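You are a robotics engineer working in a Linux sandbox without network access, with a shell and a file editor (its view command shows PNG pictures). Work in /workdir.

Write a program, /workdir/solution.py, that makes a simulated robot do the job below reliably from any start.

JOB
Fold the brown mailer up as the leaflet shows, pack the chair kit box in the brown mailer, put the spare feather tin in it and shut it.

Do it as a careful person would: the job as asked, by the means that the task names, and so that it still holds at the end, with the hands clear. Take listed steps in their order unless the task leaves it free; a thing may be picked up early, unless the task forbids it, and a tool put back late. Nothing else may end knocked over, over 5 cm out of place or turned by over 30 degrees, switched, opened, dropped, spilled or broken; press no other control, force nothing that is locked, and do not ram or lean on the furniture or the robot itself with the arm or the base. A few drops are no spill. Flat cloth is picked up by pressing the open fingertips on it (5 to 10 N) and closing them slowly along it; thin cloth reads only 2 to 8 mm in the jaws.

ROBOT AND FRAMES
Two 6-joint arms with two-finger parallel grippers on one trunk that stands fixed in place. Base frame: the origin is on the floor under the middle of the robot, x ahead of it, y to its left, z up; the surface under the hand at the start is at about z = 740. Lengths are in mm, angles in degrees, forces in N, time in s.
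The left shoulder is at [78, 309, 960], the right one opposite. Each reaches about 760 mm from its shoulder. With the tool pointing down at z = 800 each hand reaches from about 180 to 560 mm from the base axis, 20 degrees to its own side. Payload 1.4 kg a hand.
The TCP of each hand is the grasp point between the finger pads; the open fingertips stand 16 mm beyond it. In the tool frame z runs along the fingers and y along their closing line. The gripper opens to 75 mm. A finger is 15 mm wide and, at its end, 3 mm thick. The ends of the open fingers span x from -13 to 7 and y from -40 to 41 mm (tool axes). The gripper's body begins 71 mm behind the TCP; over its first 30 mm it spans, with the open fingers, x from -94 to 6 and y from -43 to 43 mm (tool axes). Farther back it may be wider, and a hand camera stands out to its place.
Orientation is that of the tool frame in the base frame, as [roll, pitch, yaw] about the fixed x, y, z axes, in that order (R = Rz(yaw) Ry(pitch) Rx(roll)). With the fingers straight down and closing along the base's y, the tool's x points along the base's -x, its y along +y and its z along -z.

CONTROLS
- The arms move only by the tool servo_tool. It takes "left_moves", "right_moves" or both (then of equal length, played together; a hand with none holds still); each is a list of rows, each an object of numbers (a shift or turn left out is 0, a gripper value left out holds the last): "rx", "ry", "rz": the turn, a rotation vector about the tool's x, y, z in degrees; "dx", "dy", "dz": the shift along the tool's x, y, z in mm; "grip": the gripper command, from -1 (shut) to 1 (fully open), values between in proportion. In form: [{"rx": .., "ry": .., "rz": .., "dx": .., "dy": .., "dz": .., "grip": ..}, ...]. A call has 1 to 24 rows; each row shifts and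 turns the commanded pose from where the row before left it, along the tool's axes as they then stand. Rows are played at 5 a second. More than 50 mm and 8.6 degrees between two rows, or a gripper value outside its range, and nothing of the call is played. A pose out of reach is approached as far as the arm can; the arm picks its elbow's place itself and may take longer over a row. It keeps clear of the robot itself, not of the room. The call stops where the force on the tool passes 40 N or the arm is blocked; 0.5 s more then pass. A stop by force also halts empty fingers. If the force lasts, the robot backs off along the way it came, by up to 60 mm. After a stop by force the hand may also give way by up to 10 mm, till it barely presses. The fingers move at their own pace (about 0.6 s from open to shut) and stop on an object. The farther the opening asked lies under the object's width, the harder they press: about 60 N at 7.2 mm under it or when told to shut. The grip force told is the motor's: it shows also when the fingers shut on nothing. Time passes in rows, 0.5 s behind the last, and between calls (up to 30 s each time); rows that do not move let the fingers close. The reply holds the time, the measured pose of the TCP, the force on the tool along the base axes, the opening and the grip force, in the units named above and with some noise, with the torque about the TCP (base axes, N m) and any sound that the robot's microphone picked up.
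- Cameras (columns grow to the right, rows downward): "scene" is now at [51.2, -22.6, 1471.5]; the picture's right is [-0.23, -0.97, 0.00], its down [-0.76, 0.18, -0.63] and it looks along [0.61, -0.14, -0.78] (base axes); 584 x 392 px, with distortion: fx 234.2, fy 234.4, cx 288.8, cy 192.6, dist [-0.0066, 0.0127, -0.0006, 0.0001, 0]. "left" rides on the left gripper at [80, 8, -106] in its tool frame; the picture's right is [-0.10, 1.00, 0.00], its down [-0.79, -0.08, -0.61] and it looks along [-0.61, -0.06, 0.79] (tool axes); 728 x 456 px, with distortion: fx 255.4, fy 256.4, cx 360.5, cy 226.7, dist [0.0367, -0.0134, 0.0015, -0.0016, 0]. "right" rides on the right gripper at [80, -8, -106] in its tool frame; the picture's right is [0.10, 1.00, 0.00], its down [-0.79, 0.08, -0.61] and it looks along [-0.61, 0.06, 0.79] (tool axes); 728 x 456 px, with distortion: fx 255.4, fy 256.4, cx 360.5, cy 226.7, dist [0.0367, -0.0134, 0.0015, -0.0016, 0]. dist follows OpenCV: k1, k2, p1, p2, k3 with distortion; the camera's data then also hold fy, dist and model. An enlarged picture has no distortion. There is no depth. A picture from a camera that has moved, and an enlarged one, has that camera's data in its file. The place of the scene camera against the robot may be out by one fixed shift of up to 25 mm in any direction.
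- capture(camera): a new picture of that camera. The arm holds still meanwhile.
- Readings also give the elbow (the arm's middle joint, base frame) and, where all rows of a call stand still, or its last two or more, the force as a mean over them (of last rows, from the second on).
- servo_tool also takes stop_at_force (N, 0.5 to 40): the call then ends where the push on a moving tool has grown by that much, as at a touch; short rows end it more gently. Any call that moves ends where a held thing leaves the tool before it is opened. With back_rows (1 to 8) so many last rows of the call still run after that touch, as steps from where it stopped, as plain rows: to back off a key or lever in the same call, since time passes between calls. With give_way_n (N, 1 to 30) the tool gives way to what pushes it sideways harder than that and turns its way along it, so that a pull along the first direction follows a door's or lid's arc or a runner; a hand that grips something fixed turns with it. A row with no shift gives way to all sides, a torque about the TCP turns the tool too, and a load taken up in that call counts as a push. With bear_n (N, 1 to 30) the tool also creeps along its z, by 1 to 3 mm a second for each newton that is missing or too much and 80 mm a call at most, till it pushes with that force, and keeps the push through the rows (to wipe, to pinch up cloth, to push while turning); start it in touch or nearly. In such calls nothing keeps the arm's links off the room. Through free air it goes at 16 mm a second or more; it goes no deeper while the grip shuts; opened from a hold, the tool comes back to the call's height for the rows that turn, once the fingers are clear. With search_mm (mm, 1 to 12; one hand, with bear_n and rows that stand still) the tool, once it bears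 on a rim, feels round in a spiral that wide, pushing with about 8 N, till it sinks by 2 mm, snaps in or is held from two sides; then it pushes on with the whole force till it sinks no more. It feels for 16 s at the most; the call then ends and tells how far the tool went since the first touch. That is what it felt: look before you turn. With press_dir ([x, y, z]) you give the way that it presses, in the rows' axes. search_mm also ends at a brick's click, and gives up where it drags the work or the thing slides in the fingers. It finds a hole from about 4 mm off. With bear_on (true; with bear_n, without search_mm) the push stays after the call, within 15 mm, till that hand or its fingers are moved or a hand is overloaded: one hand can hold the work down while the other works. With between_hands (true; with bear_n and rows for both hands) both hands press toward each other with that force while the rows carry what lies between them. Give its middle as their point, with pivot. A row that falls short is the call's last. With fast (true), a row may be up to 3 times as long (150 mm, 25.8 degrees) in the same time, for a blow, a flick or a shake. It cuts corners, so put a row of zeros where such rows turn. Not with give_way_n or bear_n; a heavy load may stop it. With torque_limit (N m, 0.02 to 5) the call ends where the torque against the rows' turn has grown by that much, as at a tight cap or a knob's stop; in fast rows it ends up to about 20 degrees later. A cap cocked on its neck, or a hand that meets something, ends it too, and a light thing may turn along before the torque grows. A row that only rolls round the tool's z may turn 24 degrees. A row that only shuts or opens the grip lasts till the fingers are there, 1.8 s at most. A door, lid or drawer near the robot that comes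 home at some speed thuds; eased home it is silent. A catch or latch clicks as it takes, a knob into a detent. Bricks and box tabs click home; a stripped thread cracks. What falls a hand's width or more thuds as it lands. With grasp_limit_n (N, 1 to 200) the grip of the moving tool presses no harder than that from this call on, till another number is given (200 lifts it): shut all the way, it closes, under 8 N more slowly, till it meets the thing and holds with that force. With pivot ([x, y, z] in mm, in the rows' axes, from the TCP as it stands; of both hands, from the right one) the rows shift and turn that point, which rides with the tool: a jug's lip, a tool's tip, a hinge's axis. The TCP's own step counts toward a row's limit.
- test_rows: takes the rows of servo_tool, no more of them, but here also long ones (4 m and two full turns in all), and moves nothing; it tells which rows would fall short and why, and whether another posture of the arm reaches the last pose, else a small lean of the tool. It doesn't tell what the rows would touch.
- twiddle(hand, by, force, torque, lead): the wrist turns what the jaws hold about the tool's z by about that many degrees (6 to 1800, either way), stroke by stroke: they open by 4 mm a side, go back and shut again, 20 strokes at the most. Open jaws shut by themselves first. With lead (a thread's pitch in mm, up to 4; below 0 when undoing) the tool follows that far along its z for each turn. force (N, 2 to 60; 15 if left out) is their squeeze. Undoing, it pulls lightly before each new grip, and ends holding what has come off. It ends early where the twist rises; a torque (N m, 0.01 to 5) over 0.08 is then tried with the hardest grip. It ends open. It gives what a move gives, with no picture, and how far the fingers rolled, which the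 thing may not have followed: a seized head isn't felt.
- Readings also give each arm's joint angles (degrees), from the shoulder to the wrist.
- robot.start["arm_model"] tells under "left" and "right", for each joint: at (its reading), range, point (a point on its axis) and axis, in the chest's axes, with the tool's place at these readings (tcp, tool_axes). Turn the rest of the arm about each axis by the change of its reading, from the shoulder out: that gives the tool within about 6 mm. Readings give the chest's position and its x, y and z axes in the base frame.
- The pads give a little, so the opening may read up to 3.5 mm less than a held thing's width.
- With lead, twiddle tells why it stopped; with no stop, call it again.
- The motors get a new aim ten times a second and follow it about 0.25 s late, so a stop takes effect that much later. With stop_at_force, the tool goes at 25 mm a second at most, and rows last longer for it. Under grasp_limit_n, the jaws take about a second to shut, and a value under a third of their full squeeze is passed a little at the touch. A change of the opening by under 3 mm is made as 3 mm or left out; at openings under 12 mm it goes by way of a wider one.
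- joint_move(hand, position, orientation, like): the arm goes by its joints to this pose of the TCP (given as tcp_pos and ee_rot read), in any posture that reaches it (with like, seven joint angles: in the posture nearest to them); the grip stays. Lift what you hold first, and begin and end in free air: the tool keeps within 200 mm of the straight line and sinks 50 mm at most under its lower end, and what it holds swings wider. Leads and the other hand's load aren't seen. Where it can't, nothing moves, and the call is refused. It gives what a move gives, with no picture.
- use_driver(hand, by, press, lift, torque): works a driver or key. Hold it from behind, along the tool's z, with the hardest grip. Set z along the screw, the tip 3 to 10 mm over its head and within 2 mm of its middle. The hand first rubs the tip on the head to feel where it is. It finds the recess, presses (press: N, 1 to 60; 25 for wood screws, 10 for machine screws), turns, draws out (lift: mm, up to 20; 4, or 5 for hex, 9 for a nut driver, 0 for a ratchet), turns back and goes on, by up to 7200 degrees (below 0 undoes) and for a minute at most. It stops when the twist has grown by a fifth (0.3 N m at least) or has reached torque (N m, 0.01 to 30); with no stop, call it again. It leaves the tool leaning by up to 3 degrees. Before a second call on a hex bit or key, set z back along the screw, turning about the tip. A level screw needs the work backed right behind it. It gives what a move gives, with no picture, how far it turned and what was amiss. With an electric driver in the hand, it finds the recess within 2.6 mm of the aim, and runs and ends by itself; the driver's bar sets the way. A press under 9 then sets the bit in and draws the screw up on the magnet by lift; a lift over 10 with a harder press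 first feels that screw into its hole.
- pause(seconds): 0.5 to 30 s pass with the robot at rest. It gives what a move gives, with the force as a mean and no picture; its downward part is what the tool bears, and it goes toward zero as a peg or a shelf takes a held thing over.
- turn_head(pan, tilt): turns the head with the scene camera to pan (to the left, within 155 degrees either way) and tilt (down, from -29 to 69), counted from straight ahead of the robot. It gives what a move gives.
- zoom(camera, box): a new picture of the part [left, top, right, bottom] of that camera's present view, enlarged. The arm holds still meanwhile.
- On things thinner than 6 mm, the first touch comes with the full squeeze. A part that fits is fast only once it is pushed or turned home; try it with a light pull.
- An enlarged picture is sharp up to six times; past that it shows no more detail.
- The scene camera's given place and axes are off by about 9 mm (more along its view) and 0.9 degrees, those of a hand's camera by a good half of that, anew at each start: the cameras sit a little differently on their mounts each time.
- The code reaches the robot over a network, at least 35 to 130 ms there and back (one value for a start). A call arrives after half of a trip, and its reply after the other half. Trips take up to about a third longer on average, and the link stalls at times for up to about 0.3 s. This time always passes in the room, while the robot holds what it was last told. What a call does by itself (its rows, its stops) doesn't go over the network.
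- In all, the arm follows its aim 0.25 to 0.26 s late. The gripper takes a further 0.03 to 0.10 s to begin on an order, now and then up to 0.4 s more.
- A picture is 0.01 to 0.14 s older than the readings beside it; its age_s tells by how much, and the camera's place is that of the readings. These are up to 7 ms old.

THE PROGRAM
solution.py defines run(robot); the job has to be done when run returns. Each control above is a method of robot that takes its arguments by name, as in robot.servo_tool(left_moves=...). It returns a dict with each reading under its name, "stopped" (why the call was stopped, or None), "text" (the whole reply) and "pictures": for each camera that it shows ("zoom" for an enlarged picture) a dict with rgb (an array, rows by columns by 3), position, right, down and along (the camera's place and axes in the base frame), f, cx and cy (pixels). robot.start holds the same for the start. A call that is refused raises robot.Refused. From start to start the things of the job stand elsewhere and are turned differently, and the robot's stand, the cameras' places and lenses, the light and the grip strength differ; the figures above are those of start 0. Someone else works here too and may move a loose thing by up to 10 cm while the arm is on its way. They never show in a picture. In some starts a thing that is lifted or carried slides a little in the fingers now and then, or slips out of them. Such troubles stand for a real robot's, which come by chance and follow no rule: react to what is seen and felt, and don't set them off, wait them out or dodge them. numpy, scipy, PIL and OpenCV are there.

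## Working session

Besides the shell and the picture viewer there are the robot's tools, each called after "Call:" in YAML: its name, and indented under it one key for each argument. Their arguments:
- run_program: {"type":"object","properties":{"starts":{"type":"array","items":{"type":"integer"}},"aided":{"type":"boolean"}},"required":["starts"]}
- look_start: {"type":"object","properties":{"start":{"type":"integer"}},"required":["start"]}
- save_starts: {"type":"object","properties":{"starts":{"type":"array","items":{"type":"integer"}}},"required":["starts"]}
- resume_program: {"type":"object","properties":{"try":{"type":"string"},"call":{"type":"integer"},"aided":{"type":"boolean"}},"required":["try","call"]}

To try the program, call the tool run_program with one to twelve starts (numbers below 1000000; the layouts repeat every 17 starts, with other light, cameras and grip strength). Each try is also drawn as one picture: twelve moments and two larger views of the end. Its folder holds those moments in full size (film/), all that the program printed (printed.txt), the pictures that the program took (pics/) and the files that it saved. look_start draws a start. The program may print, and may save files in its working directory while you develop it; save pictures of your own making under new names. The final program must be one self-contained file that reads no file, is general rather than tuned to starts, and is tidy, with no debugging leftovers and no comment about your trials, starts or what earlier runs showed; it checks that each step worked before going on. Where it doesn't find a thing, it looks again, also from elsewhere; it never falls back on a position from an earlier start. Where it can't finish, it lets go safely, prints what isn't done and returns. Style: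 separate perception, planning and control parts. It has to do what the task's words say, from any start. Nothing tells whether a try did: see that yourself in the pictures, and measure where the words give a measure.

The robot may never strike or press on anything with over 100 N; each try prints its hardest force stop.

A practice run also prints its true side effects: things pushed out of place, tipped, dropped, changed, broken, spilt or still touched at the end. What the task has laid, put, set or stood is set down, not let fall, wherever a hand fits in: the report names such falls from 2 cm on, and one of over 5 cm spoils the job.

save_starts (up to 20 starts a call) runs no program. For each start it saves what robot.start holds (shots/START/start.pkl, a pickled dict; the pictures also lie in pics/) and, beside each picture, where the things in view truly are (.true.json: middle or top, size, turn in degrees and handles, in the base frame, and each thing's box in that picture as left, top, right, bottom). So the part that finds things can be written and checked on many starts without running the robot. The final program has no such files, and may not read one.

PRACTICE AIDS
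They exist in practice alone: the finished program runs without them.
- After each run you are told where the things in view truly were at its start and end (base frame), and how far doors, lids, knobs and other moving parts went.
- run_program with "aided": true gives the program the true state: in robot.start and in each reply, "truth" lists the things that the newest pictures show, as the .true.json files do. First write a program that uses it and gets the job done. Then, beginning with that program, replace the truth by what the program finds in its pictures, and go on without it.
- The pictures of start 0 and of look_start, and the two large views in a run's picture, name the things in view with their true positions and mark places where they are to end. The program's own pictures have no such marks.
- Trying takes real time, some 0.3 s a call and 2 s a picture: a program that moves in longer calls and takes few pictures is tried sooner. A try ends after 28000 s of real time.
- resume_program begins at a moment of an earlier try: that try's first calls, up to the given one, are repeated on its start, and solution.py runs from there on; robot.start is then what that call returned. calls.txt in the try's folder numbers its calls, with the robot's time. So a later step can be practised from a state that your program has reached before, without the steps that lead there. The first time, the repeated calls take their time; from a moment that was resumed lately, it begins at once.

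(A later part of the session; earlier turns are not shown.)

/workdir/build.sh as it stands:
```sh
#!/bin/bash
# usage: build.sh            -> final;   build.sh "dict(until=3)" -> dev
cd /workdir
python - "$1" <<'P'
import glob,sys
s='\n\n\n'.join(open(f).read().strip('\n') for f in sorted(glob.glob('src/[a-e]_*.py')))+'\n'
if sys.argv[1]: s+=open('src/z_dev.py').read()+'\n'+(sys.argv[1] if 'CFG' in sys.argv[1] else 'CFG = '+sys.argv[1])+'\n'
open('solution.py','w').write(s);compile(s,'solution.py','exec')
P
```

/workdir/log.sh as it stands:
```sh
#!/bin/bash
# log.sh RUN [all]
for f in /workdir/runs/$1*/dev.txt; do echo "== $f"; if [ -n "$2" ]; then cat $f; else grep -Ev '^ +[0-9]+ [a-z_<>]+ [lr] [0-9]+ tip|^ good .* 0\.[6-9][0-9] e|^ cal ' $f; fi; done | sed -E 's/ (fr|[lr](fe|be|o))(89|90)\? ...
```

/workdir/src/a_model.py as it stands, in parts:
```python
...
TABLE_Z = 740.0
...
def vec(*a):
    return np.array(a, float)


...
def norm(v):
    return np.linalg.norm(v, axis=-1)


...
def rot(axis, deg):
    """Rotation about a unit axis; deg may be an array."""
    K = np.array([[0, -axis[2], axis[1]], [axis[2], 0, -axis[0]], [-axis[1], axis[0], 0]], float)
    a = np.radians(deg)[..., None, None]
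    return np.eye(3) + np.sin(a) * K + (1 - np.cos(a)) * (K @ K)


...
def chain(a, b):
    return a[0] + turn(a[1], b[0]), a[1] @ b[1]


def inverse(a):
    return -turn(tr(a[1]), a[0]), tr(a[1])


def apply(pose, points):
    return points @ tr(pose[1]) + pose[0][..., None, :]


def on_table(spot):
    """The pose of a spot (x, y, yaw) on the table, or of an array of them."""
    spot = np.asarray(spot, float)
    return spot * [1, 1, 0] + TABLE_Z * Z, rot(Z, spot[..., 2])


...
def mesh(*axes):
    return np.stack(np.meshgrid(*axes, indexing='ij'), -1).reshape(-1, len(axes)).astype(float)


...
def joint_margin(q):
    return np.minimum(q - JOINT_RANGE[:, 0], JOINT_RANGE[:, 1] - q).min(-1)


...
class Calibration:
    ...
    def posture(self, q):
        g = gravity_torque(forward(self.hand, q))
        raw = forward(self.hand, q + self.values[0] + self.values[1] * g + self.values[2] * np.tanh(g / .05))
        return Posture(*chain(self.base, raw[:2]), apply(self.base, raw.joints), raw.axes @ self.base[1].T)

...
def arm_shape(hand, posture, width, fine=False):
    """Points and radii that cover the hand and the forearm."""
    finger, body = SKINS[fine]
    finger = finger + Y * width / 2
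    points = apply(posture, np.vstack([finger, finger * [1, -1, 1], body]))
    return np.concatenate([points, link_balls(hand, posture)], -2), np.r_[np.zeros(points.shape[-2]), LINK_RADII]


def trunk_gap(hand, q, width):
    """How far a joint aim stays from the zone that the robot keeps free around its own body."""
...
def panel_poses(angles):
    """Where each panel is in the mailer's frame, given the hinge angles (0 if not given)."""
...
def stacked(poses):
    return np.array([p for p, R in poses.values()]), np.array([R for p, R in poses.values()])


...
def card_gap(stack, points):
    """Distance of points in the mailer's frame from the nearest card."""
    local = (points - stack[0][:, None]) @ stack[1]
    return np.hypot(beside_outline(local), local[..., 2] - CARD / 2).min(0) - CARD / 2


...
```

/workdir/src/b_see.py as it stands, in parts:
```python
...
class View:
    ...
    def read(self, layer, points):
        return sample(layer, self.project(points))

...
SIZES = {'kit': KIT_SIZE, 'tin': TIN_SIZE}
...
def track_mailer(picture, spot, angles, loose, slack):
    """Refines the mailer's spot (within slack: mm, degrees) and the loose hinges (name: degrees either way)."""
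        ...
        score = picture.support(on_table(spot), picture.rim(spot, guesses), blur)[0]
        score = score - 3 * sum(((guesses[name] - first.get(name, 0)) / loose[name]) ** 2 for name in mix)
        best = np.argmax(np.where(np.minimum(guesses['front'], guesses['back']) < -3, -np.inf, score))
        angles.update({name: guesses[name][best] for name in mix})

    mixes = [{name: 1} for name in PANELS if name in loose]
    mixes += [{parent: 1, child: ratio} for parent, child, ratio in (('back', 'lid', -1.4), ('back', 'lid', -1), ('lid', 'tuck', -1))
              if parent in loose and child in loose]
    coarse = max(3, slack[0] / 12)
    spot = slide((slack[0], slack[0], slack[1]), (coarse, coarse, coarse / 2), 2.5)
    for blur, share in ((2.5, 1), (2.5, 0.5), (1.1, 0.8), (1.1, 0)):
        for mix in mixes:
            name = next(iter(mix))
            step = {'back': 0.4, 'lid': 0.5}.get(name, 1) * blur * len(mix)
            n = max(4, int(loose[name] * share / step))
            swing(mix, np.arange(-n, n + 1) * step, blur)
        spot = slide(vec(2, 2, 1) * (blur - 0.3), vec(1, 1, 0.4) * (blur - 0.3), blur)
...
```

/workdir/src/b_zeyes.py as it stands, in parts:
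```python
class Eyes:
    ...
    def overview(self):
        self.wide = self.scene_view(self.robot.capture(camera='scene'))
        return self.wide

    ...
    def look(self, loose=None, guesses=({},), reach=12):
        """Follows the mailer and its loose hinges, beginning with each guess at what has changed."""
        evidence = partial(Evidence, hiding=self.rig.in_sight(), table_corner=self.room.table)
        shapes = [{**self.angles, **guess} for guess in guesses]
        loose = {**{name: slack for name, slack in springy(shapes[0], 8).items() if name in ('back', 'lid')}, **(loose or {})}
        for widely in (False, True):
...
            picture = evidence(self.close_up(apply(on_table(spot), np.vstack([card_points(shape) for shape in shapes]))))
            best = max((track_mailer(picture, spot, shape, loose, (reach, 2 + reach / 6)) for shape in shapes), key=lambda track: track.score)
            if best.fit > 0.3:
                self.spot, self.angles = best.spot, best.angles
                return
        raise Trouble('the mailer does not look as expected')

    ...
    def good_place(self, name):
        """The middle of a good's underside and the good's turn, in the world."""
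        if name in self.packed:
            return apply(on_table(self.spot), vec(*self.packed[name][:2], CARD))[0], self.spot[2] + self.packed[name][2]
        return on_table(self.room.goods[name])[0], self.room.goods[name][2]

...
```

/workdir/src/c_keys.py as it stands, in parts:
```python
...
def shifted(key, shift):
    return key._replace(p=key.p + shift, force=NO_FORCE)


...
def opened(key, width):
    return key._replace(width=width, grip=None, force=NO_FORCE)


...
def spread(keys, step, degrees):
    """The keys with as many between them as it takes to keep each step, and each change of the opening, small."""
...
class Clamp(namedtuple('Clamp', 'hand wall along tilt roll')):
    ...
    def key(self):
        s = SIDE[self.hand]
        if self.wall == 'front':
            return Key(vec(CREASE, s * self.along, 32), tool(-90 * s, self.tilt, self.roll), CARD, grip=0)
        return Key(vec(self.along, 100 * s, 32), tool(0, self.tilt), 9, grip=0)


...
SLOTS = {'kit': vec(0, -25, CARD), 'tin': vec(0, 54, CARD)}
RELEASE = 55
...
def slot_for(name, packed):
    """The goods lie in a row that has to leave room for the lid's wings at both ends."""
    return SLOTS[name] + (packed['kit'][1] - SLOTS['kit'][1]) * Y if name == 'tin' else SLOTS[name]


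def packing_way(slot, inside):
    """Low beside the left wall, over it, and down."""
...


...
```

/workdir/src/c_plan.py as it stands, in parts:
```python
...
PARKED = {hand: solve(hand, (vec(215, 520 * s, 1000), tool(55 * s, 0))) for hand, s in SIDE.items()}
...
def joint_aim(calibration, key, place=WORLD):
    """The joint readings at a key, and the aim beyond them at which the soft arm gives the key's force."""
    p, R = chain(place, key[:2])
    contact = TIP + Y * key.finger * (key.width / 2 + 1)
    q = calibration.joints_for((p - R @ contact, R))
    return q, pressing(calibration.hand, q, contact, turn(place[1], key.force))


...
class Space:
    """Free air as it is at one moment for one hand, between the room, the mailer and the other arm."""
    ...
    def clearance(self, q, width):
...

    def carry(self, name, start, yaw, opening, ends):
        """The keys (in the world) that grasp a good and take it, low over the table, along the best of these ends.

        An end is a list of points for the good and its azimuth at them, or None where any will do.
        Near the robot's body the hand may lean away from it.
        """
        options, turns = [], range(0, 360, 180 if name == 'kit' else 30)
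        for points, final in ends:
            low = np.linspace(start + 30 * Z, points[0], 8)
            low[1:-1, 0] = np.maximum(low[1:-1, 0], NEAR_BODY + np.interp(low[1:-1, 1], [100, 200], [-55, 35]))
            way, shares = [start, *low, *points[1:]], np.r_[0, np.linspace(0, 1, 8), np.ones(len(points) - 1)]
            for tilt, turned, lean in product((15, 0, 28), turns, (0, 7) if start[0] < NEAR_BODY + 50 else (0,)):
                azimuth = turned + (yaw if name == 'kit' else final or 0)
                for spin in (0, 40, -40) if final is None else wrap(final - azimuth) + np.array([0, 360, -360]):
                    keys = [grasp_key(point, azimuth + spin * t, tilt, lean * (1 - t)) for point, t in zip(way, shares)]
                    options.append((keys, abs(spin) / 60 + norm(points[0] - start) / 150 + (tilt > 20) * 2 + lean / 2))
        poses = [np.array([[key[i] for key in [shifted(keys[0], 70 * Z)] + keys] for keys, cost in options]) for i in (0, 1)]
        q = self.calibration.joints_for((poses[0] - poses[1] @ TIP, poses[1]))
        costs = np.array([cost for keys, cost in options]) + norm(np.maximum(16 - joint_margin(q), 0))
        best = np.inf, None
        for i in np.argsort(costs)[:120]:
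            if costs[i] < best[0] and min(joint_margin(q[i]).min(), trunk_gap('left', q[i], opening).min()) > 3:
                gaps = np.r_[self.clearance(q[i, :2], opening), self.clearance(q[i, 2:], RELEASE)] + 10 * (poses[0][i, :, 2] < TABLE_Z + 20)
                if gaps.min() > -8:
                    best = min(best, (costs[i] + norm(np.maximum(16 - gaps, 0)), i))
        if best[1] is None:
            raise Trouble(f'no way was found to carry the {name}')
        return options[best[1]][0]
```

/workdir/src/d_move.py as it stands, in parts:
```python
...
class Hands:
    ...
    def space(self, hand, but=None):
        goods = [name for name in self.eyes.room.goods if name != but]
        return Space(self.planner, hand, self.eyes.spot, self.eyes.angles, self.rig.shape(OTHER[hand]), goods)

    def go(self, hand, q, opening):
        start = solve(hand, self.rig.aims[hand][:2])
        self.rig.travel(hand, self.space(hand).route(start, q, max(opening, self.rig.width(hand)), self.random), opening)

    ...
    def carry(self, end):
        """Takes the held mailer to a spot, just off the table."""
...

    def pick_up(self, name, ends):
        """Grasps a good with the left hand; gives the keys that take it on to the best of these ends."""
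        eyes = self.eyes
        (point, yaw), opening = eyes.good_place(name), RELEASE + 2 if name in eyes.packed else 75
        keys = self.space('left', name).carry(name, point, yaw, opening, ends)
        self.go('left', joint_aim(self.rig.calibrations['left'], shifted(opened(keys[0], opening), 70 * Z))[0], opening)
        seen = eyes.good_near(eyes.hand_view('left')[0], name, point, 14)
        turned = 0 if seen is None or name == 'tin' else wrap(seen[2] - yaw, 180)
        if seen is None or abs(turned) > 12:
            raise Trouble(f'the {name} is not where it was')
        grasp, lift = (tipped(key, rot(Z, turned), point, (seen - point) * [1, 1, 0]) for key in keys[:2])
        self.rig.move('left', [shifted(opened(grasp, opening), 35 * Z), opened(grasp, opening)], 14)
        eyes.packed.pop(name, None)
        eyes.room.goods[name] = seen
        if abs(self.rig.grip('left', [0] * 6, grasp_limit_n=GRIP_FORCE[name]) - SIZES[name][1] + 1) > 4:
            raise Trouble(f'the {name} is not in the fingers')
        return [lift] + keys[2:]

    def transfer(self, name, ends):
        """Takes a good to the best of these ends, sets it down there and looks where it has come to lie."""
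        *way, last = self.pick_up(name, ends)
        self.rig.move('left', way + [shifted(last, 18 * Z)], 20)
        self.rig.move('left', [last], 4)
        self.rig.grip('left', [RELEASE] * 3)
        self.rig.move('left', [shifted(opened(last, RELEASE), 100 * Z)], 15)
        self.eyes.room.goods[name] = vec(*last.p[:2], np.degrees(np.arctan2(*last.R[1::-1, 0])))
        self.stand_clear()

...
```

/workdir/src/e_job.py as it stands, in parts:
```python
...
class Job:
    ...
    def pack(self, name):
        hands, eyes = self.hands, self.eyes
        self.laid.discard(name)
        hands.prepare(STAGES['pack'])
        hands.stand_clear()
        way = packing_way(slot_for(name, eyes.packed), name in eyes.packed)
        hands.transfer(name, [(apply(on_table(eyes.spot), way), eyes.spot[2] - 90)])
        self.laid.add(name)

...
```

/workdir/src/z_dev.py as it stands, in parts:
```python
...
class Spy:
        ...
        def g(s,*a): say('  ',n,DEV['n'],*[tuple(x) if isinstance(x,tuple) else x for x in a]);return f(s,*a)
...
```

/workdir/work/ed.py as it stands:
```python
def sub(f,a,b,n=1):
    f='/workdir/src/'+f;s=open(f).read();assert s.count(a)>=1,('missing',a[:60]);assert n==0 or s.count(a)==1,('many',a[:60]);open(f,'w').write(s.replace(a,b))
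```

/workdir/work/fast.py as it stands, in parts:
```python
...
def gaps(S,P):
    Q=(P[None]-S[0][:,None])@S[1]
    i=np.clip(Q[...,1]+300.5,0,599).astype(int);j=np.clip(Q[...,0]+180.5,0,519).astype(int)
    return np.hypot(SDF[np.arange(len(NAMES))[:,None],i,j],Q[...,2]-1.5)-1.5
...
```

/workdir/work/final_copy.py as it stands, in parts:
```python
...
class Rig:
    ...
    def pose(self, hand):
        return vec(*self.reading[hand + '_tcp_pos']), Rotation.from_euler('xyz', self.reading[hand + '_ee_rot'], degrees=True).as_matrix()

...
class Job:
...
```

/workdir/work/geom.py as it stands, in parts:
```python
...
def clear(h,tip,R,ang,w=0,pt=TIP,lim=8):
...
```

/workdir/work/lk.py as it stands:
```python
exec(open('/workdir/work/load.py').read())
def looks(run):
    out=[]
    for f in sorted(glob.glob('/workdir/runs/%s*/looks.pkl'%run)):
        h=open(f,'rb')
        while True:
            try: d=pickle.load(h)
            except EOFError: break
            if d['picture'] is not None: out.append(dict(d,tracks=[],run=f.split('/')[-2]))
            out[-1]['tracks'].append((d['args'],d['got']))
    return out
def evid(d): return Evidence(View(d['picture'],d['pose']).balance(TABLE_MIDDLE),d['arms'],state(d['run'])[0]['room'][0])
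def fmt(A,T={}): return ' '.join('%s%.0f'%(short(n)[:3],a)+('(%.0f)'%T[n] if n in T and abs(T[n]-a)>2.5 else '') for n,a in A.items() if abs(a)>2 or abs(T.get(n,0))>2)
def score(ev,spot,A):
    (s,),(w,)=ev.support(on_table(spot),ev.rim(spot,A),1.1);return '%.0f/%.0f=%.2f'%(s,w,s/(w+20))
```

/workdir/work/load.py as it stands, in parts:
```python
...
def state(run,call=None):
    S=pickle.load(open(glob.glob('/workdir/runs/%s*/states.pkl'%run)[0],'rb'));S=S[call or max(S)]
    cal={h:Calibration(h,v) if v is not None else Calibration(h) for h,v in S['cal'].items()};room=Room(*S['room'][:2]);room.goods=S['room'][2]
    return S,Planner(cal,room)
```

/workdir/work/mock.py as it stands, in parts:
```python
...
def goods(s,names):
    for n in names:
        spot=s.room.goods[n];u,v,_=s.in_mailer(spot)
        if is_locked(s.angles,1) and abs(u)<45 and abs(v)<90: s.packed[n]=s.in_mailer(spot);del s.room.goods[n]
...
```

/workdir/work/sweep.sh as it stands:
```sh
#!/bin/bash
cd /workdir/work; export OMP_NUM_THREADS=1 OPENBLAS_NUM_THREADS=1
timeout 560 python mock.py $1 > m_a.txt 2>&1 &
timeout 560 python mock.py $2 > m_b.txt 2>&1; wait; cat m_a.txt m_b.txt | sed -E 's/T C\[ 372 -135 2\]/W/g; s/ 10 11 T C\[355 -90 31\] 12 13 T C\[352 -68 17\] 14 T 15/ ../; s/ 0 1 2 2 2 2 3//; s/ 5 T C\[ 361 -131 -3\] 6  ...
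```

Call:
resume_program:
  try: "103_start17"
  call: 274
  aided: true

```text
start 17: the program ran to its end; ended at 673 s after 29 calls; force stops 1, the hardest at 40 N; side effects: none; picture: runs/104_start17/film.png
truly, at the start (base frame, mm): brown mailer middle [408.0, -193.0, 741.0], turned -100.0 degrees; chair kit box middle [512.0, 184.0, 751.0], turned -18.0 degrees; brown mailer inside top [412.0, -193.0, 743.0], turned -100.0 degrees; spare feather tin middle [347.0, 88.0, 749.0], turned -21.0 degrees; brown mailer front wall middle [326.0, -178.0, 741.0], turned to 0.0 degrees (shut 90.0, open 0.0); brown mailer right front ear middle [306.0, -299.0, 741.0], turned to -0.0 degrees (shut 90.0, open 0.0); brown mailer right outer wall middle [384.0, -327.0, 741.0], turned to -0.0 degrees (shut 90.0, open 0.0); brown mailer right wall top middle [378.0, -362.0, 741.0], turned to -0.0 degrees (shut 90.0, open 0.0); brown mailer left front ear middle [349.0, -58.0, 741.0], turned to -0.0 degrees (shut 90.0, open 0.0); brown mailer back wall middle [491.0, -208.0, 741.0], turned to -0.0 degrees (shut 90.0, open 0.0); brown mailer right back ear middle [468.0, -328.0, 741.0], turned to 0.0 degrees (shut 90.0, open 0.0); brown mailer right inner wall middle [372.0, -396.0, 741.0], turned to -0.0 degrees (shut 90.0, open 0.0); brown mailer left outer wall middle [433.0, -59.0, 741.0], turned to -0.0 degrees (shut 90.0, open 0.0); brown mailer left wall top middle [439.0, -24.0, 741.0], turned to -0.0 degrees (shut 90.0, open 0.0); brown mailer left back ear middle [511.0, -87.0, 741.0], turned to 0.0 degrees (shut 90.0, open 0.0); brown mailer lid middle [572.0, -222.0, 741.0], turned to -0.0 degrees (shut 90.0, open 0.0)
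truly, at the end (base frame, mm): brown mailer middle [389.0, -318.0, 741.0], turned -24.0 degrees; chair kit box middle [349.0, -120.0, 751.0], turned -61.0 degrees; brown mailer inside top [391.0, -315.0, 743.0], turned -24.0 degrees; spare feather tin middle [351.0, 256.0, 749.0], turned -21.0 degrees; brown mailer front wall middle [369.0, -366.0, 774.0], turned to 89.5 degrees (shut 90.0, open 0.0); brown mailer left wall top middle [298.0, -278.0, 807.0], turned to 82.9 degrees (shut 90.0, open 0.0); brown mailer left inner wall middle [301.0, -280.0, 776.0], turned to 96.4 degrees (shut 90.0, open 0.0); brown mailer left outer wall middle [295.0, -277.0, 774.0], turned to 89.6 degrees (shut 90.0, open 0.0); brown mailer tuck flap middle [416.0, -258.0, 917.0], turned to 72.7 degrees (shut 90.0, open 0.0); brown mailer left lid wing middle [311.0, -209.0, 852.0], turned to 1.4 degrees (shut 90.0, open 0.0); brown mailer right front ear middle [469.0, -385.0, 773.0], turned to 89.5 degrees (shut 90.0, open 0.0); brown mailer right wall top middle [481.0, -359.0, 807.0], turned to 81.2 degrees (shut 90.0, open 0.0); brown mailer lid middle [417.0, -255.0, 853.0], turned to -23.9 degrees (shut 90.0, open 0.0); brown mailer right inner wall middle [478.0, -357.0, 776.0], turned to 98.1 degrees (shut 90.0, open 0.0); brown mailer right outer wall middle [484.0, -360.0, 774.0], turned to 89.6 degrees (shut 90.0, open 0.0); brown mailer back wall middle [410.0, -272.0, 774.0], turned to 91.2 degrees (shut 90.0, open 0.0)
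truly, parts that move: brown mailer front wall turns from 90 (shut) to 0 (open) degrees: 0 at the start, 0 to 126.1 on the way, 89.5 at the end; brown mailer right front ear turns from 90 (shut) to 0 (open) degrees: -0 at the start, -0 to 152.3 on the way, 89.5 at the end; brown mailer right outer wall turns from 90 (shut) to 0 (open) degrees: -0 at the start, -0.4 to 90.4 on the way, 89.6 at the end; brown mailer right wall top turns from 90 (shut) to 0 (open) degrees: -0 at the start, -0.1 to 99 on the way, 81.2 at the end; brown mailer left front ear turns from 90 (shut) to 0 (open) degrees: -0 at the start, -0.1 to 146.2 on the way, 89.5 at the end; brown mailer back wall turns from 90 (shut) to 0 (open) degrees: -0 at the start, -0.4 to 160.1 on the way, 91.2 at the end; brown mailer right back ear turns from 90 (shut) to 0 (open) degrees: 0 at the start, -68.3 to 152.9 on the way, 89.5 at the end; brown mailer right inner wall turns from 90 (shut) to 0 (open) degrees: -0 at the start, -0.1 to 109.8 on the way, 98.1 at the end
11 Trouble in the step "pack the kit": the mailer does not look as expected
GAVE UP the mailer does not look as expected
```

```bash
cd /workdir; ./log.sh 104 all
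```

```text
== /workdir/runs/104_start17/dev.txt
STEP 11 pack the kit call 274 t=None real 580 
 take 274 ('right', 'side', -6, 34, 0)
 275 park l 21 tip [-153 661 246] lead [-1 -1 -1] 0.6 F [-3 -5 -4] w 45.1
 carry 275 [351 -100 29]
 276 carry r 14 tip [3 -49 31] lead [-17 -5 -17] 4.0 F [0 -1 6] w 8.9
 look 277 0.55:162 [342 -97 30] e[-0.8 -1.3 0.3] ba89 li-23 tu73
 take 277 ('right', 'side', -6, 34, 0)
 carry 277 [351 -100 29]
 278 carry r 5 tip [-3 -104 30] lead [-18 2 -17] 4.0 F [-2 0 8] w 8.9
 look 279 0.53:158 [349 -98 29] e[-1 -1.1 0.1] ba89 li-24 tu73
 280 let_go r 17 tip [-40 -102 85] lead [0 -1 1] 0.3 F [4 -0 -4] w 40.3
 281 park r 12 tip [-316 -314 245] lead [-1 2 -1] 0.4 F [-0 6 -3] w 40.3
 look 282 0.57:208 [349 -98 29] e[-1 -1.1 0.1] ba90? li-24? tu73? lw3?
 good 283 kit [519 187 -18] 0.91 e[-1.8 -0.9 -0.2]
 good 283 tin [356 256 0] 0.86 e[-3 -2.9 0 ]
 284 pick_up l 13 tip [291 165 77] lead [-3 0 -1] 0.3 F [-3 2 1] w 74.9
 good 285 kit [522 190 -18] 0.96 e[0.7 2.1 -0.2]
 286 pick_up l 5 tip [292 166 6] lead [-0 0 -0] 0.2 F [-1 0 0] w 74.9
 287 pick_up l 6 tip [292 166 6] lead [-0 0 -0] 0.2 F [-0 0 1] w 44.9
 289 transfer l 35 tip [-2 -27 25] lead [2 2 -0] 0.9 F [-0 -1 0] w 44.9
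 290 transfer l 4 tip [-2 -24 9] lead [2 -1 -2] 0.9 F [-0 -0 2] w 44.9
 291 transfer l 3 tip [-2 -25 8] lead [2 -0 -1] 0.9 F [0 -1 0] w 55.0
 292 transfer l 5 tip [-2 -22 104] lead [2 -3 3] 0.8 F [-1 -0 -2] w 55.0
 293 park l 4 tip [-3 -24 245] lead [-0 -2 2] 0.7 F [-1 9 -4] w 55.0
 294 park l 22 tip [189 604 245] lead [-3 -1 0] 0.6 F [5 1 2] w 55.0
 look 297 -1.20:-385/-0.18:-36/-0.10:-19 [349 -98 29] e[-50.7 216.7 -36.9] ba90? li-24 tu73 lw3
TROUBLE 297 the mailer does not look as expected ['transfer', 'transfer', 'stand_clear', 'look', 'look']
 recover 297
 MOVED 298 chair kit box [512 184 751] [-163 -304 0]
 look 300 -0.51:-103/-0.22:-56/0.02:4 [349 -98 29] e[-50.7 216.7 -36.9] ba90? li-24 tu73 lw3
 look 303 -0.55:-113/-0.22:-62/-0.02:-4 [349 -98 29] e[-50.7 216.7 -36.9] ba90? li-24 tu73 lw3
GAVE UP the mailer does not look as expected
END 303 662.8 real 660 [349 -98 29] e[-50.7 216.7 -36.9] ba90? li-24 tu73 lw3
```

View /workdir/runs/104_start17/film.png

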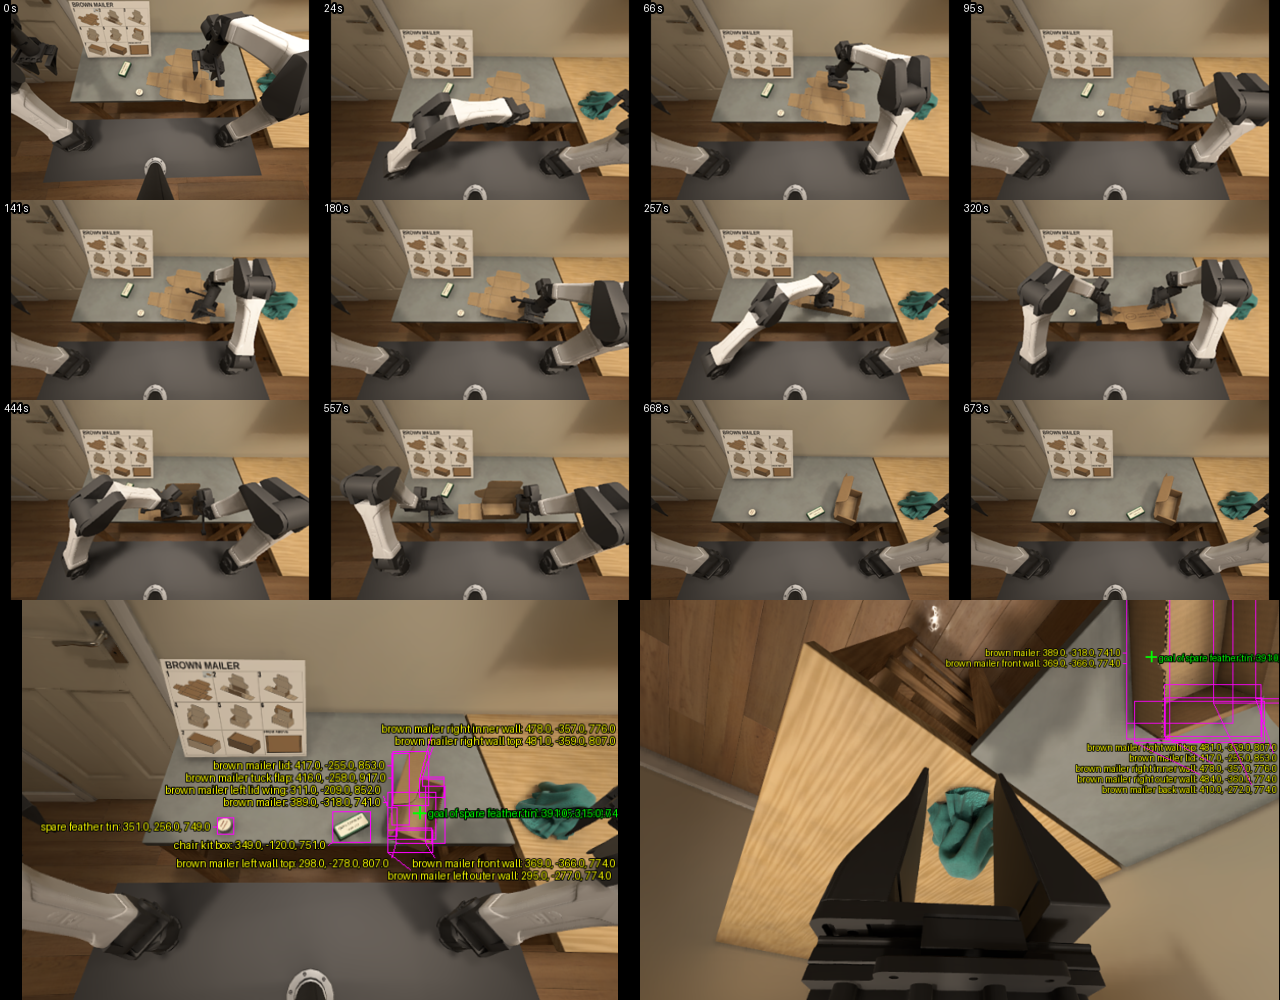

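```bash
cd /workdir/work; cat > t2.py <<'E'
exec(open('lk.py').read())
S,P=state('104_start17',274)
spot=vec(349,-98,29);ang=S['angles'];P.room.goods['kit']=vec(519,187,-18)
other=arm_shape('right',P.calibrations['right'].posture(PARKED['right']),40,True)
sp=Space(P,'left',spot,ang,other,['tin'])
way=packing_way(SLOTS['kit'],False)
keys=sp.carry('kit',vec(519,187,740),-18,75,[(apply(on_table(spot),way),spot[2]-90)])
M=inverse(on_table(spot));card=stacked(panel_poses(ang))
for k in spread(keys,20,5):
    q=joint_aim(P.calibrations['left'],k)[0];p,R=chain(M,k[:2])
    pts,rad=arm_shape('left',P.calibrations['left'].posture(q),45,True);g=card_gap(card,apply(M,pts))-rad
    az=np.degrees(np.arctan2(R[1,2],R[0,2]))
    kit=apply((p-6*Z,rot(Z,az)),mesh(np.linspace(-52,52,9),[-23,0,23],[0,22]))
    print(p.round(),'az %.0f'%az,'tilt %.0f'%np.degrees(np.arccos(-R[2,2])),'hand %.0f'%g.min(),g.argmin()-len(g),apply(M,pts)[g.argmin()].round(),'kit %.0f'%card_gap(card,kit).min(),q.round())
E
timeout 500 python t2.py; grep -E "^(287|288|289|290)" -A1 ../runs/104_start17/calls.txt | cut -c1-300
```

```text
[287. 167.   6.] az -47 tilt 28 hand 139 -14 [217. 210. 253.] kit 151 [ 13.  42. 104.   7.  86.  -3.]
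[287. 167.  21.] az -47 tilt 28 hand 136 -14 [217. 210. 268.] kit 151 [ 13.  39. 103.   9.  86.  -3.]
[287. 167.  36.] az -47 tilt 28 hand 134 -14 [217. 210. 283.] kit 151 [ 13.  37. 102.  12.  86.  -3.]
[267. 169.  36.] az -50 tilt 28 hand 121 -164 [196. 187. 137.] kit 151 [ 15.  35. 107.  10.  85.  -4.]
[247. 170.  37.] az -53 tilt 28 hand 106 -164 [177. 192. 137.] kit 149 [ 16.  32. 111.   8.  84.  -6.]
[228. 172.  37.] az -56 tilt 28 hand 92 -164 [159. 198. 138.] kit 135 [ 18.  30. 115.   7.  84.  -7.]
[208. 173.  37.] az -59 tilt 28 hand 79 -43 [149. 188. 132.] kit 122 [ 20.  27. 119.   5.  83.  -8.]
[188. 175.  38.] az -62 tilt 28 hand 62 -177 [136. 172. 118.] kit 109 [ 21.  25. 123.   4.  83.  -9.]
[168. 177.  38.] az -65 tilt 28 hand 45 -183 [121. 166. 125.] kit 96 [ 23.  23. 126.   3.  82. -10.]
[148. 178.  38.] az -68 tilt 28 hand 27 -189 [105. 160. 131.] kit 81 [ 26.  21. 129.   2.  82. -11.]
[129. 180.  39.] az -72 tilt 28 hand 9 -195 [ 87. 154. 137.] kit 66 [ 28.  18. 132.   1.  81. -12.]
[109. 182.  39.] az -75 tilt 28 hand -0 -262 [ 79. 127. 135.] kit 49 [ 31.  16. 135.   1.  81. -12.]
[ 89. 183.  40.] az -78 tilt 28 hand -1 -321 [ 74. 148. 123.] kit 31 [ 33.  15. 138.  -0.  81. -12.]
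[ 69. 185.  40.] az -81 tilt 28 hand 15 -132 [ 75. 149. 151.] kit 24 [ 36.  13. 140.  -1.  81. -12.]
[ 50. 187.  40.] az -84 tilt 28 hand 2 -558 [ 76. 148. 136.] kit 26 [ 39.  11. 142.  -1.  81. -12.]
[ 30. 188.  41.] az -87 tilt 28 hand 2 -554 [ 76. 150. 136.] kit 27 [ 43.  10. 144.  -1.  81. -12.]
[ 10. 190.  41.] az -90 tilt 28 hand 22 -554 [ 54. 149. 136.] kit 33 [ 46.   8. 145.  -2.  81. -12.]
[  8. 185.  60.] az -90 tilt 28 hand 30 -548 [ 53. 155. 150.] kit 27 [ 47.   5. 143.   4.  81. -11.]
[  7. 180.  79.] az -90 tilt 28 hand 36 -675 [ 42. 163. 136.] kit 23 [ 47.   3. 140.  10.  81. -11.]
[  5. 175.  98.] az -90 tilt 28 hand 39 -564 [ 49. 123. 199.] kit 29 [ 48.   1. 136.  15.  82. -10.]
[  5. 157.  98.] az -90 tilt 28 hand 23 -564 [ 49. 105. 199.] kit 24 [ 49.   4. 132.  15.  82.  -9.]
[  4. 139.  98.] az -90 tilt 28 hand 9 -564 [ 49.  87. 199.] kit 23 [ 50.   8. 128.  15.  83.  -9.]
[  4. 120.  98.] az -90 tilt 28 hand 1 -564 [ 48.  68. 199.] kit 23 [ 50.  11. 124.  16.  83.  -8.]
[  3. 102.  98.] az -90 tilt 28 hand 1 -564 [ 48.  50. 199.] kit 23 [ 51.  15. 120.  17.  83.  -7.]
[ 3. 84. 98.] az -90 tilt 28 hand -1 -486 [ 50.  72. 196.] kit 23 [ 52.  18. 115.  18.  83.  -7.]
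[ 2. 66. 98.] az -90 tilt 28 hand -1 -486 [ 50.  54. 196.] kit 23 [ 52.  22. 110.  19.  84.  -6.]
[ 2. 48. 98.] az -90 tilt 28 hand -1 -486 [ 49.  36. 196.] kit 23 [ 53.  25. 105.  21.  84.  -6.]
[ 1. 30. 98.] az -90 tilt 28 hand -1 -486 [ 49.  18. 196.] kit 27 [ 53.  29. 100.  23.  84.  -6.]
[ 1. 11. 98.] az -90 tilt 28 hand -1 -486 [ 48.  -0. 196.] kit 35 [53. 32. 94. 25. 84. -5.]
[ 0. -7. 98.] az -90 tilt 28 hand -0 -486 [ 48. -19. 196.] kit 35 [54. 36. 88. 27. 84. -5.]
[  0. -25.  98.] az -90 tilt 28 hand 0 -486 [ 47. -37. 196.] kit 30 [54. 40. 81. 30. 85. -5.]
[  0. -25.  80.] az -90 tilt 28 hand 1 -511 [ 47. -70. 195.] kit 19 [54. 41. 83. 27. 85. -5.]
[  0. -25.  62.] az -90 tilt 28 hand 5 -142 [ 43. -58. 200.] kit 18 [54. 43. 85. 23. 85. -4.]
[  0. -25.  43.] az -90 tilt 28 hand 7 -166 [ 43. -54. 191.] kit 18 [54. 45. 86. 20. 85. -4.]
[  0. -25.  25.] az -90 tilt 28 hand 11 -562 [44. 10. 80.] kit 16 [54. 47. 87. 17. 85. -4.]
[  0. -25.   7.] az -90 tilt 28 hand 1 -748 [ 25. -20.   4.] kit -1 [54. 49. 88. 14. 85. -4.]
287 644.2 s servo_tool
288 649.5 s servo_tool
289 652.3 s servo_tool
290 653.6 s servo_tool
291 654.8 s servo_tool
```

```bash
cd /workdir/work; cat > t.py <<'E'
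exec(open('ed.py').read())
sub('c_keys.py','''def packing_way(slot, inside):
    """Low beside the left wall, over it, and down."""
    return np.array(([slot + 28 * Z] if inside else [(10, 190, 35), (5, 175, 92), slot + 89 * Z]) + [slot - 2 * Z])
''','''def packing_ways(slot, inside):
    """Low round the left wing, over the left wall, and down in front of the tuck flap's edge."""
    down = [slot + 25 * Z, slot - 2 * Z]
    over = [(0, 175, 92), *np.linspace((-16, 140, 92), slot + (-16, 0, 89), 3), slot + (-10, 0, 55)]
    return [np.array(down)] if inside else [np.array([first, (10, 195, 35), *over, *down]) for first in ((10, 200, 30), (45, 235, 30), (95, 255, 30))]
''')
sub('c_plan.py','''    def carry(self, name, start, yaw, opening, ends):
        """The keys (in the world) that grasp a good and take it, low over the table, along the best of these ends.
''','''    def carry(self, name, start, yaw, opening, rise, ends):
        """The keys (in the world) that come down by rise, grasp a good and take it, low, along the best of these ends.
''')
sub('c_plan.py','''                    options.append((keys, abs(spin) / 60 + norm(points[0] - start) / 150 + (tilt > 20) * 2 + lean / 2))
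        poses = [np.array([[key[i] for key in [shifted(keys[0], 70 * Z)] + keys] for keys, cost in options]) for i in (0, 1)]
''','''                    cost = abs(spin) / 60 + norm(np.diff(way, axis=0)).sum() / 150 + (tilt > 20) * 2 + lean / 2
                    options.append(([shifted(keys[0], rise)] + keys, cost))
        poses = [np.array([[key[i] for key in keys] for keys, cost in options]) for i in (0, 1)]
''')
sub('c_plan.py','''                gaps = np.r_[self.clearance(q[i, :2], opening), self.clearance(q[i, 2:], RELEASE)] + 10 * (poses[0][i, :, 2] < TABLE_Z + 20)
                if gaps.min() > -8:
''','''                gaps = np.r_[self.clearance(q[i, :2], opening), self.clearance(q[i, 2:], RELEASE)] + 10 * (poses[0][i, :, 2] < TABLE_Z + 20)
                if gaps.min() > 2 and self.clearance((q[i, 2:-1] + q[i, 3:]) / 2, SIZES[name][1]).min() > 2:
''')
sub('d_move.py','''        (point, yaw), opening = eyes.good_place(name), RELEASE + 2 if name in eyes.packed else 75
        keys = self.space('left', name).carry(name, point, yaw, opening, ends)
        self.go('left', joint_aim(self.rig.calibrations['left'], shifted(opened(keys[0], opening), 70 * Z))[0], opening)
''','''        point, yaw = eyes.good_place(name)
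        opening, rise = (RELEASE + 2, self.way_out()) if name in eyes.packed else (75, 70 * Z)
        above, *keys = self.space('left', name).carry(name, point, yaw, opening, rise, ends)
        self.go('left', joint_aim(self.rig.calibrations['left'], opened(above, opening))[0], opening)
''')
sub('d_move.py','''    def pick_up(self, name, ends):''','''    def way_out(self):
        """Up from the mailer's floor to where the open hand is in front of the tuck flap's edge."""
        return rot(Z, self.eyes.spot[2]) @ (-20, 0, 85)

    def pick_up(self, name, ends):''')
sub('d_move.py','''[shifted(opened(last, RELEASE), 100 * Z)], 15)''','''[shifted(opened(last, RELEASE), rise) for rise in (35 * Z, self.way_out())], 15)''')
sub('e_job.py','''        way = packing_way(slot_for(name, eyes.packed), name in eyes.packed)
        hands.transfer(name, [(apply(on_table(eyes.spot), way), eyes.spot[2] - 90)])''','''        ways = packing_ways(slot_for(name, eyes.packed), name in eyes.packed)
        hands.transfer(name, [(apply(on_table(eyes.spot), way), eyes.spot[2] - 90) for way in ways])''')
sub('b_zeyes.py','''        for widely in (False, True):
            spot = track_mailer(evidence(self.overview()), self.spot, shapes[0], {}, (110, 20)).spot if widely else self.spot
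''','''        for search in (None, (110, 20), (280, 60)):
            spot = track_mailer(evidence(self.overview()), self.spot, shapes[0], {}, search).spot if search else self.spot
''')
sub('b_see.py','''coarse = max(3, slack[0] / 12)''','''coarse = np.clip(slack[0] / 12, 3, 11)''')
E
python t.py; cat mock.py
```

```text
import pickle,sys,time,traceback
exec(open('/workdir/work/final_copy.py').read())
np.set_printoptions(precision=0,suppress=True,linewidth=180)
exec(open('/workdir/work/lay.py').read())
class Ref(Exception): pass
class Mock:
    Refused=Ref
    def __init__(s,start):
        s.start=start;s.pose={h:(vec(*start[h+'_tcp_pos']),Rotation.from_euler('xyz',start[h+'_ee_rot'],degrees=True).as_matrix()) for h in SIDE};s.w={h:75 for h in SIDE};s.t=0;s.n=0
    def reply(s):
        r=dict(text='',stopped=None);s.n+=1
        for h in SIDE: r[h+'_tcp_pos']=s.pose[h][0];r[h+'_ee_rot']=Rotation.from_matrix(s.pose[h][1]).as_euler('xyz',degrees=True);r[h+'_width']=s.w[h]
        return r
    def pause(s,seconds): s.t+=seconds;return s.reply()
    def servo_tool(s,**k):
        for h in SIDE:
            for r in k.get(h+'_moves',[]):
                d,rv=vec(r['dx'],r['dy'],r['dz']),vec(r['rx'],r['ry'],r['rz'])
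                assert norm(d)<=50 and norm(rv)<=8.6,(norm(d),norm(rv))
                p,R=s.pose[h];s.pose[h]=p+R@d,R@from_rvec(rv);s.w[h]=(r['grip']+1)*37.5;s.t+=.2
                q=solve(h,s.pose[h]);m=joint_margin(q);g=trunk_gap(h,q,s.w[h])
                if m<0 or g<-3:
                    fr=[f.name for f in traceback.extract_stack() if f.name not in('play','move','grip','move_hold','travel','go','go_to','servo_tool')][-1]
                    BAD[fr,h]=np.minimum(BAD.get((fr,h),[99,99]),[m,g])
        s.t+=.6;return s.reply()
_grip=Rig.grip
def grip(s,hand,openings,**k):
    w=_grip(s,hand,openings,**k);who=traceback.extract_stack()[-2].name
    if openings[-1]==0: return {'crack_front_wall':62,'take':3,'fold_tuck':3,'pick_up':44.5}.get(who,w)
    return w
Rig.grip=grip
REST={'front':None}
def look(s,loose=None,guesses=({},),reach=12):
    s.angles={**s.angles,**guesses[0]};s.robot.t+=1
    who=traceback.extract_stack()[-2].name
    if who=='fold_back_wall': s.angles.update(back=93,front=60)
Eyes.look=look
def goods(s,names):
    for n in names:
        spot=s.room.goods[n];u,v,_=s.in_mailer(spot)
        if is_locked(s.angles,1) and abs(u)<45 and abs(v)<90: s.packed[n]=s.in_mailer(spot);del s.room.goods[n]
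    return []
Eyes.look_at_goods=goods
Eyes.hand_view=lambda s,h:(None,None)
Eyes.good_near=lambda s,v,n,p,r: vec(*p[:2],s.good_place(n)[1])
def calibrate(s,h):
    for q in s.planner.viewpoints(h,s.eyes.mounts[h],s.eyes.spot,s.random)[:SIGHTINGS]: s.go(h,q,75)
    s.park(h);s.rig.calibrations[h]=Calibration(h,Calibration.USUAL+0)
Hands.calibrate=calibrate
for _n in ('take','carry','set_aside'):
    def _wrap(f,n):
        def g(s,*a):
            r=f(s,*a);OUT.append({'take':'T','carry':'C%s'%(np.array(a[0]).round() if n=='carry' else ''),'set_aside':'ASIDE-%s%s'%(a[0],[v[:2] for v in s.eyes.room.goods.values()] if n=='set_aside' else '')}[n]);return r
        return g
    setattr(Hands,_n,_wrap(getattr(Hands,_n),_n))
def go(i,tweak=None):
    global BAD,OUT
    BAD={};OUT=[];L=LAY[i];r=Mock(pickle.load(open('/workdir/shots/%d/start.pkl'%i,'rb')));job=Job(r);t0=time.time()
    for h in SIDE: job.rig.stow(h)
    e=job.eyes;e.spot=np.array(L['spot'] if 'spot' in L else L['blank'],float);e.room=planner(i).room;job.hands=Hands(job.rig,e)
    if tweak: tweak(job)
    titles=[s.title for s in job.steps()]
    def attempt(st):
        OUT.append(str(titles.index(st.title)));job.tries[st.title]+=1;st.action()
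    job.attempt=attempt
    try: job.work()
    except Trouble as t: OUT.append('TROUBLE %s %s'%(t,[f.name for f in traceback.extract_tb(t.__traceback__)][3:]))
    print(i,re.sub(r'\.(?=[ \]])','',re.sub(' +',' ',' '.join(OUT))),'| todo',len(job.todo()),'t=%.0f n=%d cpu %.0f'%(r.t,r.n,time.time()-t0),BAD or '',flush=True)
if __name__=='__main__':
    for i in map(int,sys.argv[1:]): go(i)
```

```bash
cd /workdir/work; python - <<'E'
s=open('mock.py').read()
s=s.replace("""                if m<0 or g<-3:""","""                if any(f.name=='transfer' for f in traceback.extract_stack()) and h=='left':
                    e=JOB.eyes;pts,rad=arm_shape(h,JOB.rig.calibrations[h].posture(q),max(s.w[h],45),True);loc=apply(inverse(on_table(e.spot)),pts)
                    c=(card_gap(stacked(panel_poses(e.angles)),loc)-rad)[loc[:,2]>12].min()
                    if c<BAD.get('card',(6,))[0]: BAD['card']=(round(c),chain(inverse(on_table(e.spot)),s.pose[h])[0].round())
                if m<0 or g<-3:""").replace("    global BAD,OUT","    global BAD,OUT,JOB").replace("job=Job(r);t0","JOB=job=Job(r);t0")
open('mock.py','w').write(s)
E
cd ..; ./build.sh; cp solution.py work/final_copy.py; work/sweep.sh "0 1 2 3 4 5 6 7 8" "9 10 11 12 13 14 15 16"
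```

```text
0 ASIDE-tin[array([512., 184]), array([358., 260])] T C[ 342 -140 0] 4 W 567 W T 8 9 .. | todo 0 t=689 n=225 cpu 18 {'card': (0, array([  1., -23.,  29.]))}
1 T C[ 430 -226 -50] T C[ 342 -140 0] T 4 ASIDE-tin[array([481., 236]), array([338., 280])] W 567 W T 8 T C[ 369 -136 7] 9 W .. | todo 0 t=716 n=230 cpu 23 {'card': (0, array([  1., -23.,  29.]))}
2 T 4 W 567 W T 8 T C[ 336 -170 16] 9 ASIDE-kit[array([352., 320]), array([234., 107])] W .. | todo 0 t=724 n=231 cpu 21 {'card': (0, array([  1., -23.,  29.]))}
3 T C[ 342 -140 0] 4 W 567 T C[ 367 -136 4] T 8 T C[ 330 -197 16] 9 W .. | todo 0 t=688 n=222 cpu 22 {'card': (0, array([  1., -23.,  29.]))}
4 ASIDE-kit[array([312., 320]), array([256., 201])] T C[ 342 -140 0] 4 W 567 W T 8 T C[ 350 -136 16] 9 W .. | todo 0 t=693 n=224 cpu 23 {'card': (1, array([ 1., 53., 28.]))}
5 T C[ 342 -140 0] 4 W 567 W T 8 ASIDE-tin[array([352., 320]), array([224., 109])] ASIDE-tin[array([352., 320]), array([278., 200])] T C[ 347 -141 16] 9 W .. | todo 0 t=729 n=242 cpu 25 {'card': (0, array([  1., -23.,  29.]))}
6 ASIDE-tin[array([372., 320]), array([475., -39])] ASIDE-tin[array([372., 320]), array([478., 200])] T C[ 339 -146 -5] T 4 W 567 W T 8 T C[ 367 -136 4] 9 .. | todo 0 t=734 n=238 cpu 25 {'card': (0, array([  1., -23.,  29.]))}
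7 T C[ 342 -140 0] 4 W 567 W T 8 T C[ 367 -136 4] 9 .. | todo 0 t=669 n=216 cpu 17 {'card': (0, array([  1., -23.,  29.]))}
8 ASIDE-tin[array([488., 302]), array([338., 280])] T C[ 342 -140 0] T 4 W 567 W T 8 T C[ 367 -136 4] 9 .. | todo 0 t=720 n=231 cpu 20 {'card': (0, array([  1., -23.,  29.]))}
9 ASIDE-tin[array([372., 320]), array([301., 21])] ASIDE-tin[array([372., 320]), array([478., 200])] T C[ 342 -140 0] 4 W 567 W T 8 T C[ 372 -136 7] 9 .. | todo 0 t=718 n=235 cpu 23 {'card': (0, array([  1., -23.,  29.]))}
10 ASIDE-tin[array([488., 100]), array([338., 280])] T C[ 342 -140 0] T 4 W 567 ASIDE-kit[array([492., 280]), array([338., 280])] W 8 T C[ 367 -136 4] 9 .. | todo 0 t=734 n=239 cpu 22 {'card': (0, array([  1., -23.,  29.]))}
11 ASIDE-tin[array([332., 320]), array([349., -26])] ASIDE-tin[array([332., 320]), array([278., 200])] T C[ 317 -202 -7] T 4 W 5 T C[ 347 -136 -5] 6 T C[ 339 -136 5] 7 T C[ 358 -141 9] T 8 T C[ 316 -346 9] 9 W .. | todo 0 t=757 n=249 cpu 25 {'card': (0, array([  1., -23.,  29.]))}
12 ASIDE-tin[array([233., 151]), array([338., 280])] T C[ 323 -197 -7] T 4 W 5 T C[ 347 -136 -5] 6 T C[ 339 -136 5] 7 T C[ 352 -136 7] T 8 T C[ 325 -334 11] 9 W .. | todo 0 t=744 n=237 cpu 28 {'card': (0, array([ 1., 56., 27.]))}
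13 T C[ 342 -140 0] T 4 W 567 W T 8 T C[ 369 -136 14] 9 ASIDE-kit[array([352., 320]), array([321., 175])] ASIDE-tin[array([352., 320]), array([278., 200])] W .. | todo 0 t=781 n=250 cpu 27 {'card': (0, array([  1., -23.,  29.]))}
14 T C[ 342 -140 0] 4 W 567 W T 8 T C[ 344 -170 18] 9 W 10 11 T C[355 -90 31] TROUBLE no way was found to carry the kit ['pack', 'transfer', 'pick_up', 'carry'] | todo 5 t=509 n=165 cpu 14 
15 T C[ 317 -197 -5] T 4 T C[ 367 -136 2] 5 T C[ 347 -136 -5] 6 T C[ 339 -136 5] 7 T C[ 366 -151 14] T 8 T C[ 339 -324 13] 9 ASIDE-kit[array([332., 320]), array([201., 95])] T C[ 377 -136 7] 10 11 T C[355 -90 31] 12 TROUBLE no way was found to carry the tin ['pack', 'transfer', 'pick_up', 'carry'] |
16 ASIDE-tin[array([352., 320]), array([375., 30])] ASIDE-tin[array([352., 320]), array([278., 200])] T C[ 342 -168 -7] T 4 W 567 W T 8 T C[ 361 -141 14] 9 W .. | todo 0 t=739 n=241 cpu 23 {'card': (0, array([  1., -23.,  29.]))}
```

```bash
cd /workdir/work; cat > t2.py <<'E'
import sys;sys.argv=sys.argv[:1]
exec(open('mock.py').read())
import inspect
src=open('/workdir/src/c_plan.py').read();src=src[src.index('    def carry(self, name'):]
src=src.replace("                if gaps.min() > 2 and","                DBG.append((gaps.min(),gaps.argmin(),i,costs[i],gaps,q[i],poses[0][i]))\n                if gaps.min() > 2 and").replace("        if best[1] is None:","        global LAST;LAST=(self,options,q,costs,name,opening)\n        if best[1] is None:")
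exec('class S2:\n'+src);
def carry(s,*a):
    DBG.clear();return S2.carry(s,*a)
Space.carry=carry;DBG=[]
for i in (14,15):
    go(i);sp,options,q,costs,name,opening=LAST
    print(len(options),len(DBG),'joint ok',(joint_margin(q).min(1)>3).sum(),'trunk ok',((trunk_gap('left',q,opening).min(1)>3)&(joint_margin(q).min(1)>3)).sum())
    for d in sorted(DBG,key=lambda d:-d[0])[:4]: print(round(d[0]),d[1],round(d[3],1),d[4],'\n   ',d[6][d[1]],d[5][d[1]],'trunk',trunk_gap('left',d[5][d[1]],opening))
E
timeout 500 python t2.py | cut -c1-250
```

```text
14 0 1 2 2 2 2 3 T C[ 342 -140 0] 4 T C[ 372 -135 2] 5 T C[ 361 -131 -3] 6 7 T C[ 372 -135 2] T 8 T C[ 344 -170 18] 9 T C[ 372 -135 2] 10 11 T C[355 -90 31] TROUBLE no way was found to carry the kit ['pack', 'transfer', 'pick_up', 'carry', 'carry'] |
108 3 joint ok 12 trunk ok 3
9 15 9.2 [78. 19. 39. 38. 37. 36. 35. 35. 35. 34. 14. 18. 11. 10. 11.  9. 11. 11.] 
    [ 359. -117.  804.] [54. 56. 56. 52. 89. -5.] trunk 133.74151814116317
9 15 9.2 [78. 19. 39. 38. 37. 36. 35. 35. 35. 13. 14. 18. 11. 10. 11.  9. 11. 11.] 
    [ 359. -117.  804.] [54. 56. 56. 52. 89. -5.] trunk 133.74151814116317
9 15 9.2 [78. 19. 39. 38. 37. 36. 35. 35. 16. 12. 14. 18. 11. 10. 11.  9. 11. 11.] 
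    [ 359. -117.  804.] [54. 56. 56. 52. 89. -5.] trunk 133.74151814116317
15 0 1 2 2 2 2 3 T C[ 317 -197 -5] T 4 T C[ 367 -136 2] 5 T C[ 347 -136 -5] 6 T C[ 339 -136 5] 7 T C[ 366 -151 14] T 8 T C[ 339 -324 13] 9 ASIDE-kit[array([332., 320]), array([201., 95])] T C[ 377 -136 7] 10 11 T C[355 -90 31] 12 TROUBLE no way was f
648 12 joint ok 138 trunk ok 12
-1 10 4.0 [34. 16. 34. 23. 19. 14. 10.  4. -1. -0. -1.  9. 20. 20. 20.  9.  8. 13.] 
    [263.  82. 781.] [ 49.  27. 114.  38.  90. -10.] trunk 44.889945996538074
-1 10 4.6 [34. 16. 34. 22. 21. 15. 10.  7.  8. 12. -1.  9. 20. 20. 20.  9.  8. 13.] 
    [263.  82. 781.] [ 49.  27. 114.  38.  90. -10.] trunk 44.889945996538074
-1 10 7.0 [17. 17. 11.  2.  4.  1.  2.  2.  1. -0. -1.  9. 20. 20. 20.  9.  8. 13.] 
    [263.  82. 781.] [ 49.  27. 114.  38.  90. -10.] trunk 44.889945996538074
-1 10 7.5 [34. 19. 13.  6.  6.  4.  4.  4. -1. -0. -1.  9. 20. 20. 20.  9.  8. 13.] 
    [263.  82. 781.] [ 49.  27. 114.  38.  90. -10.] trunk 44.889945996538074
```

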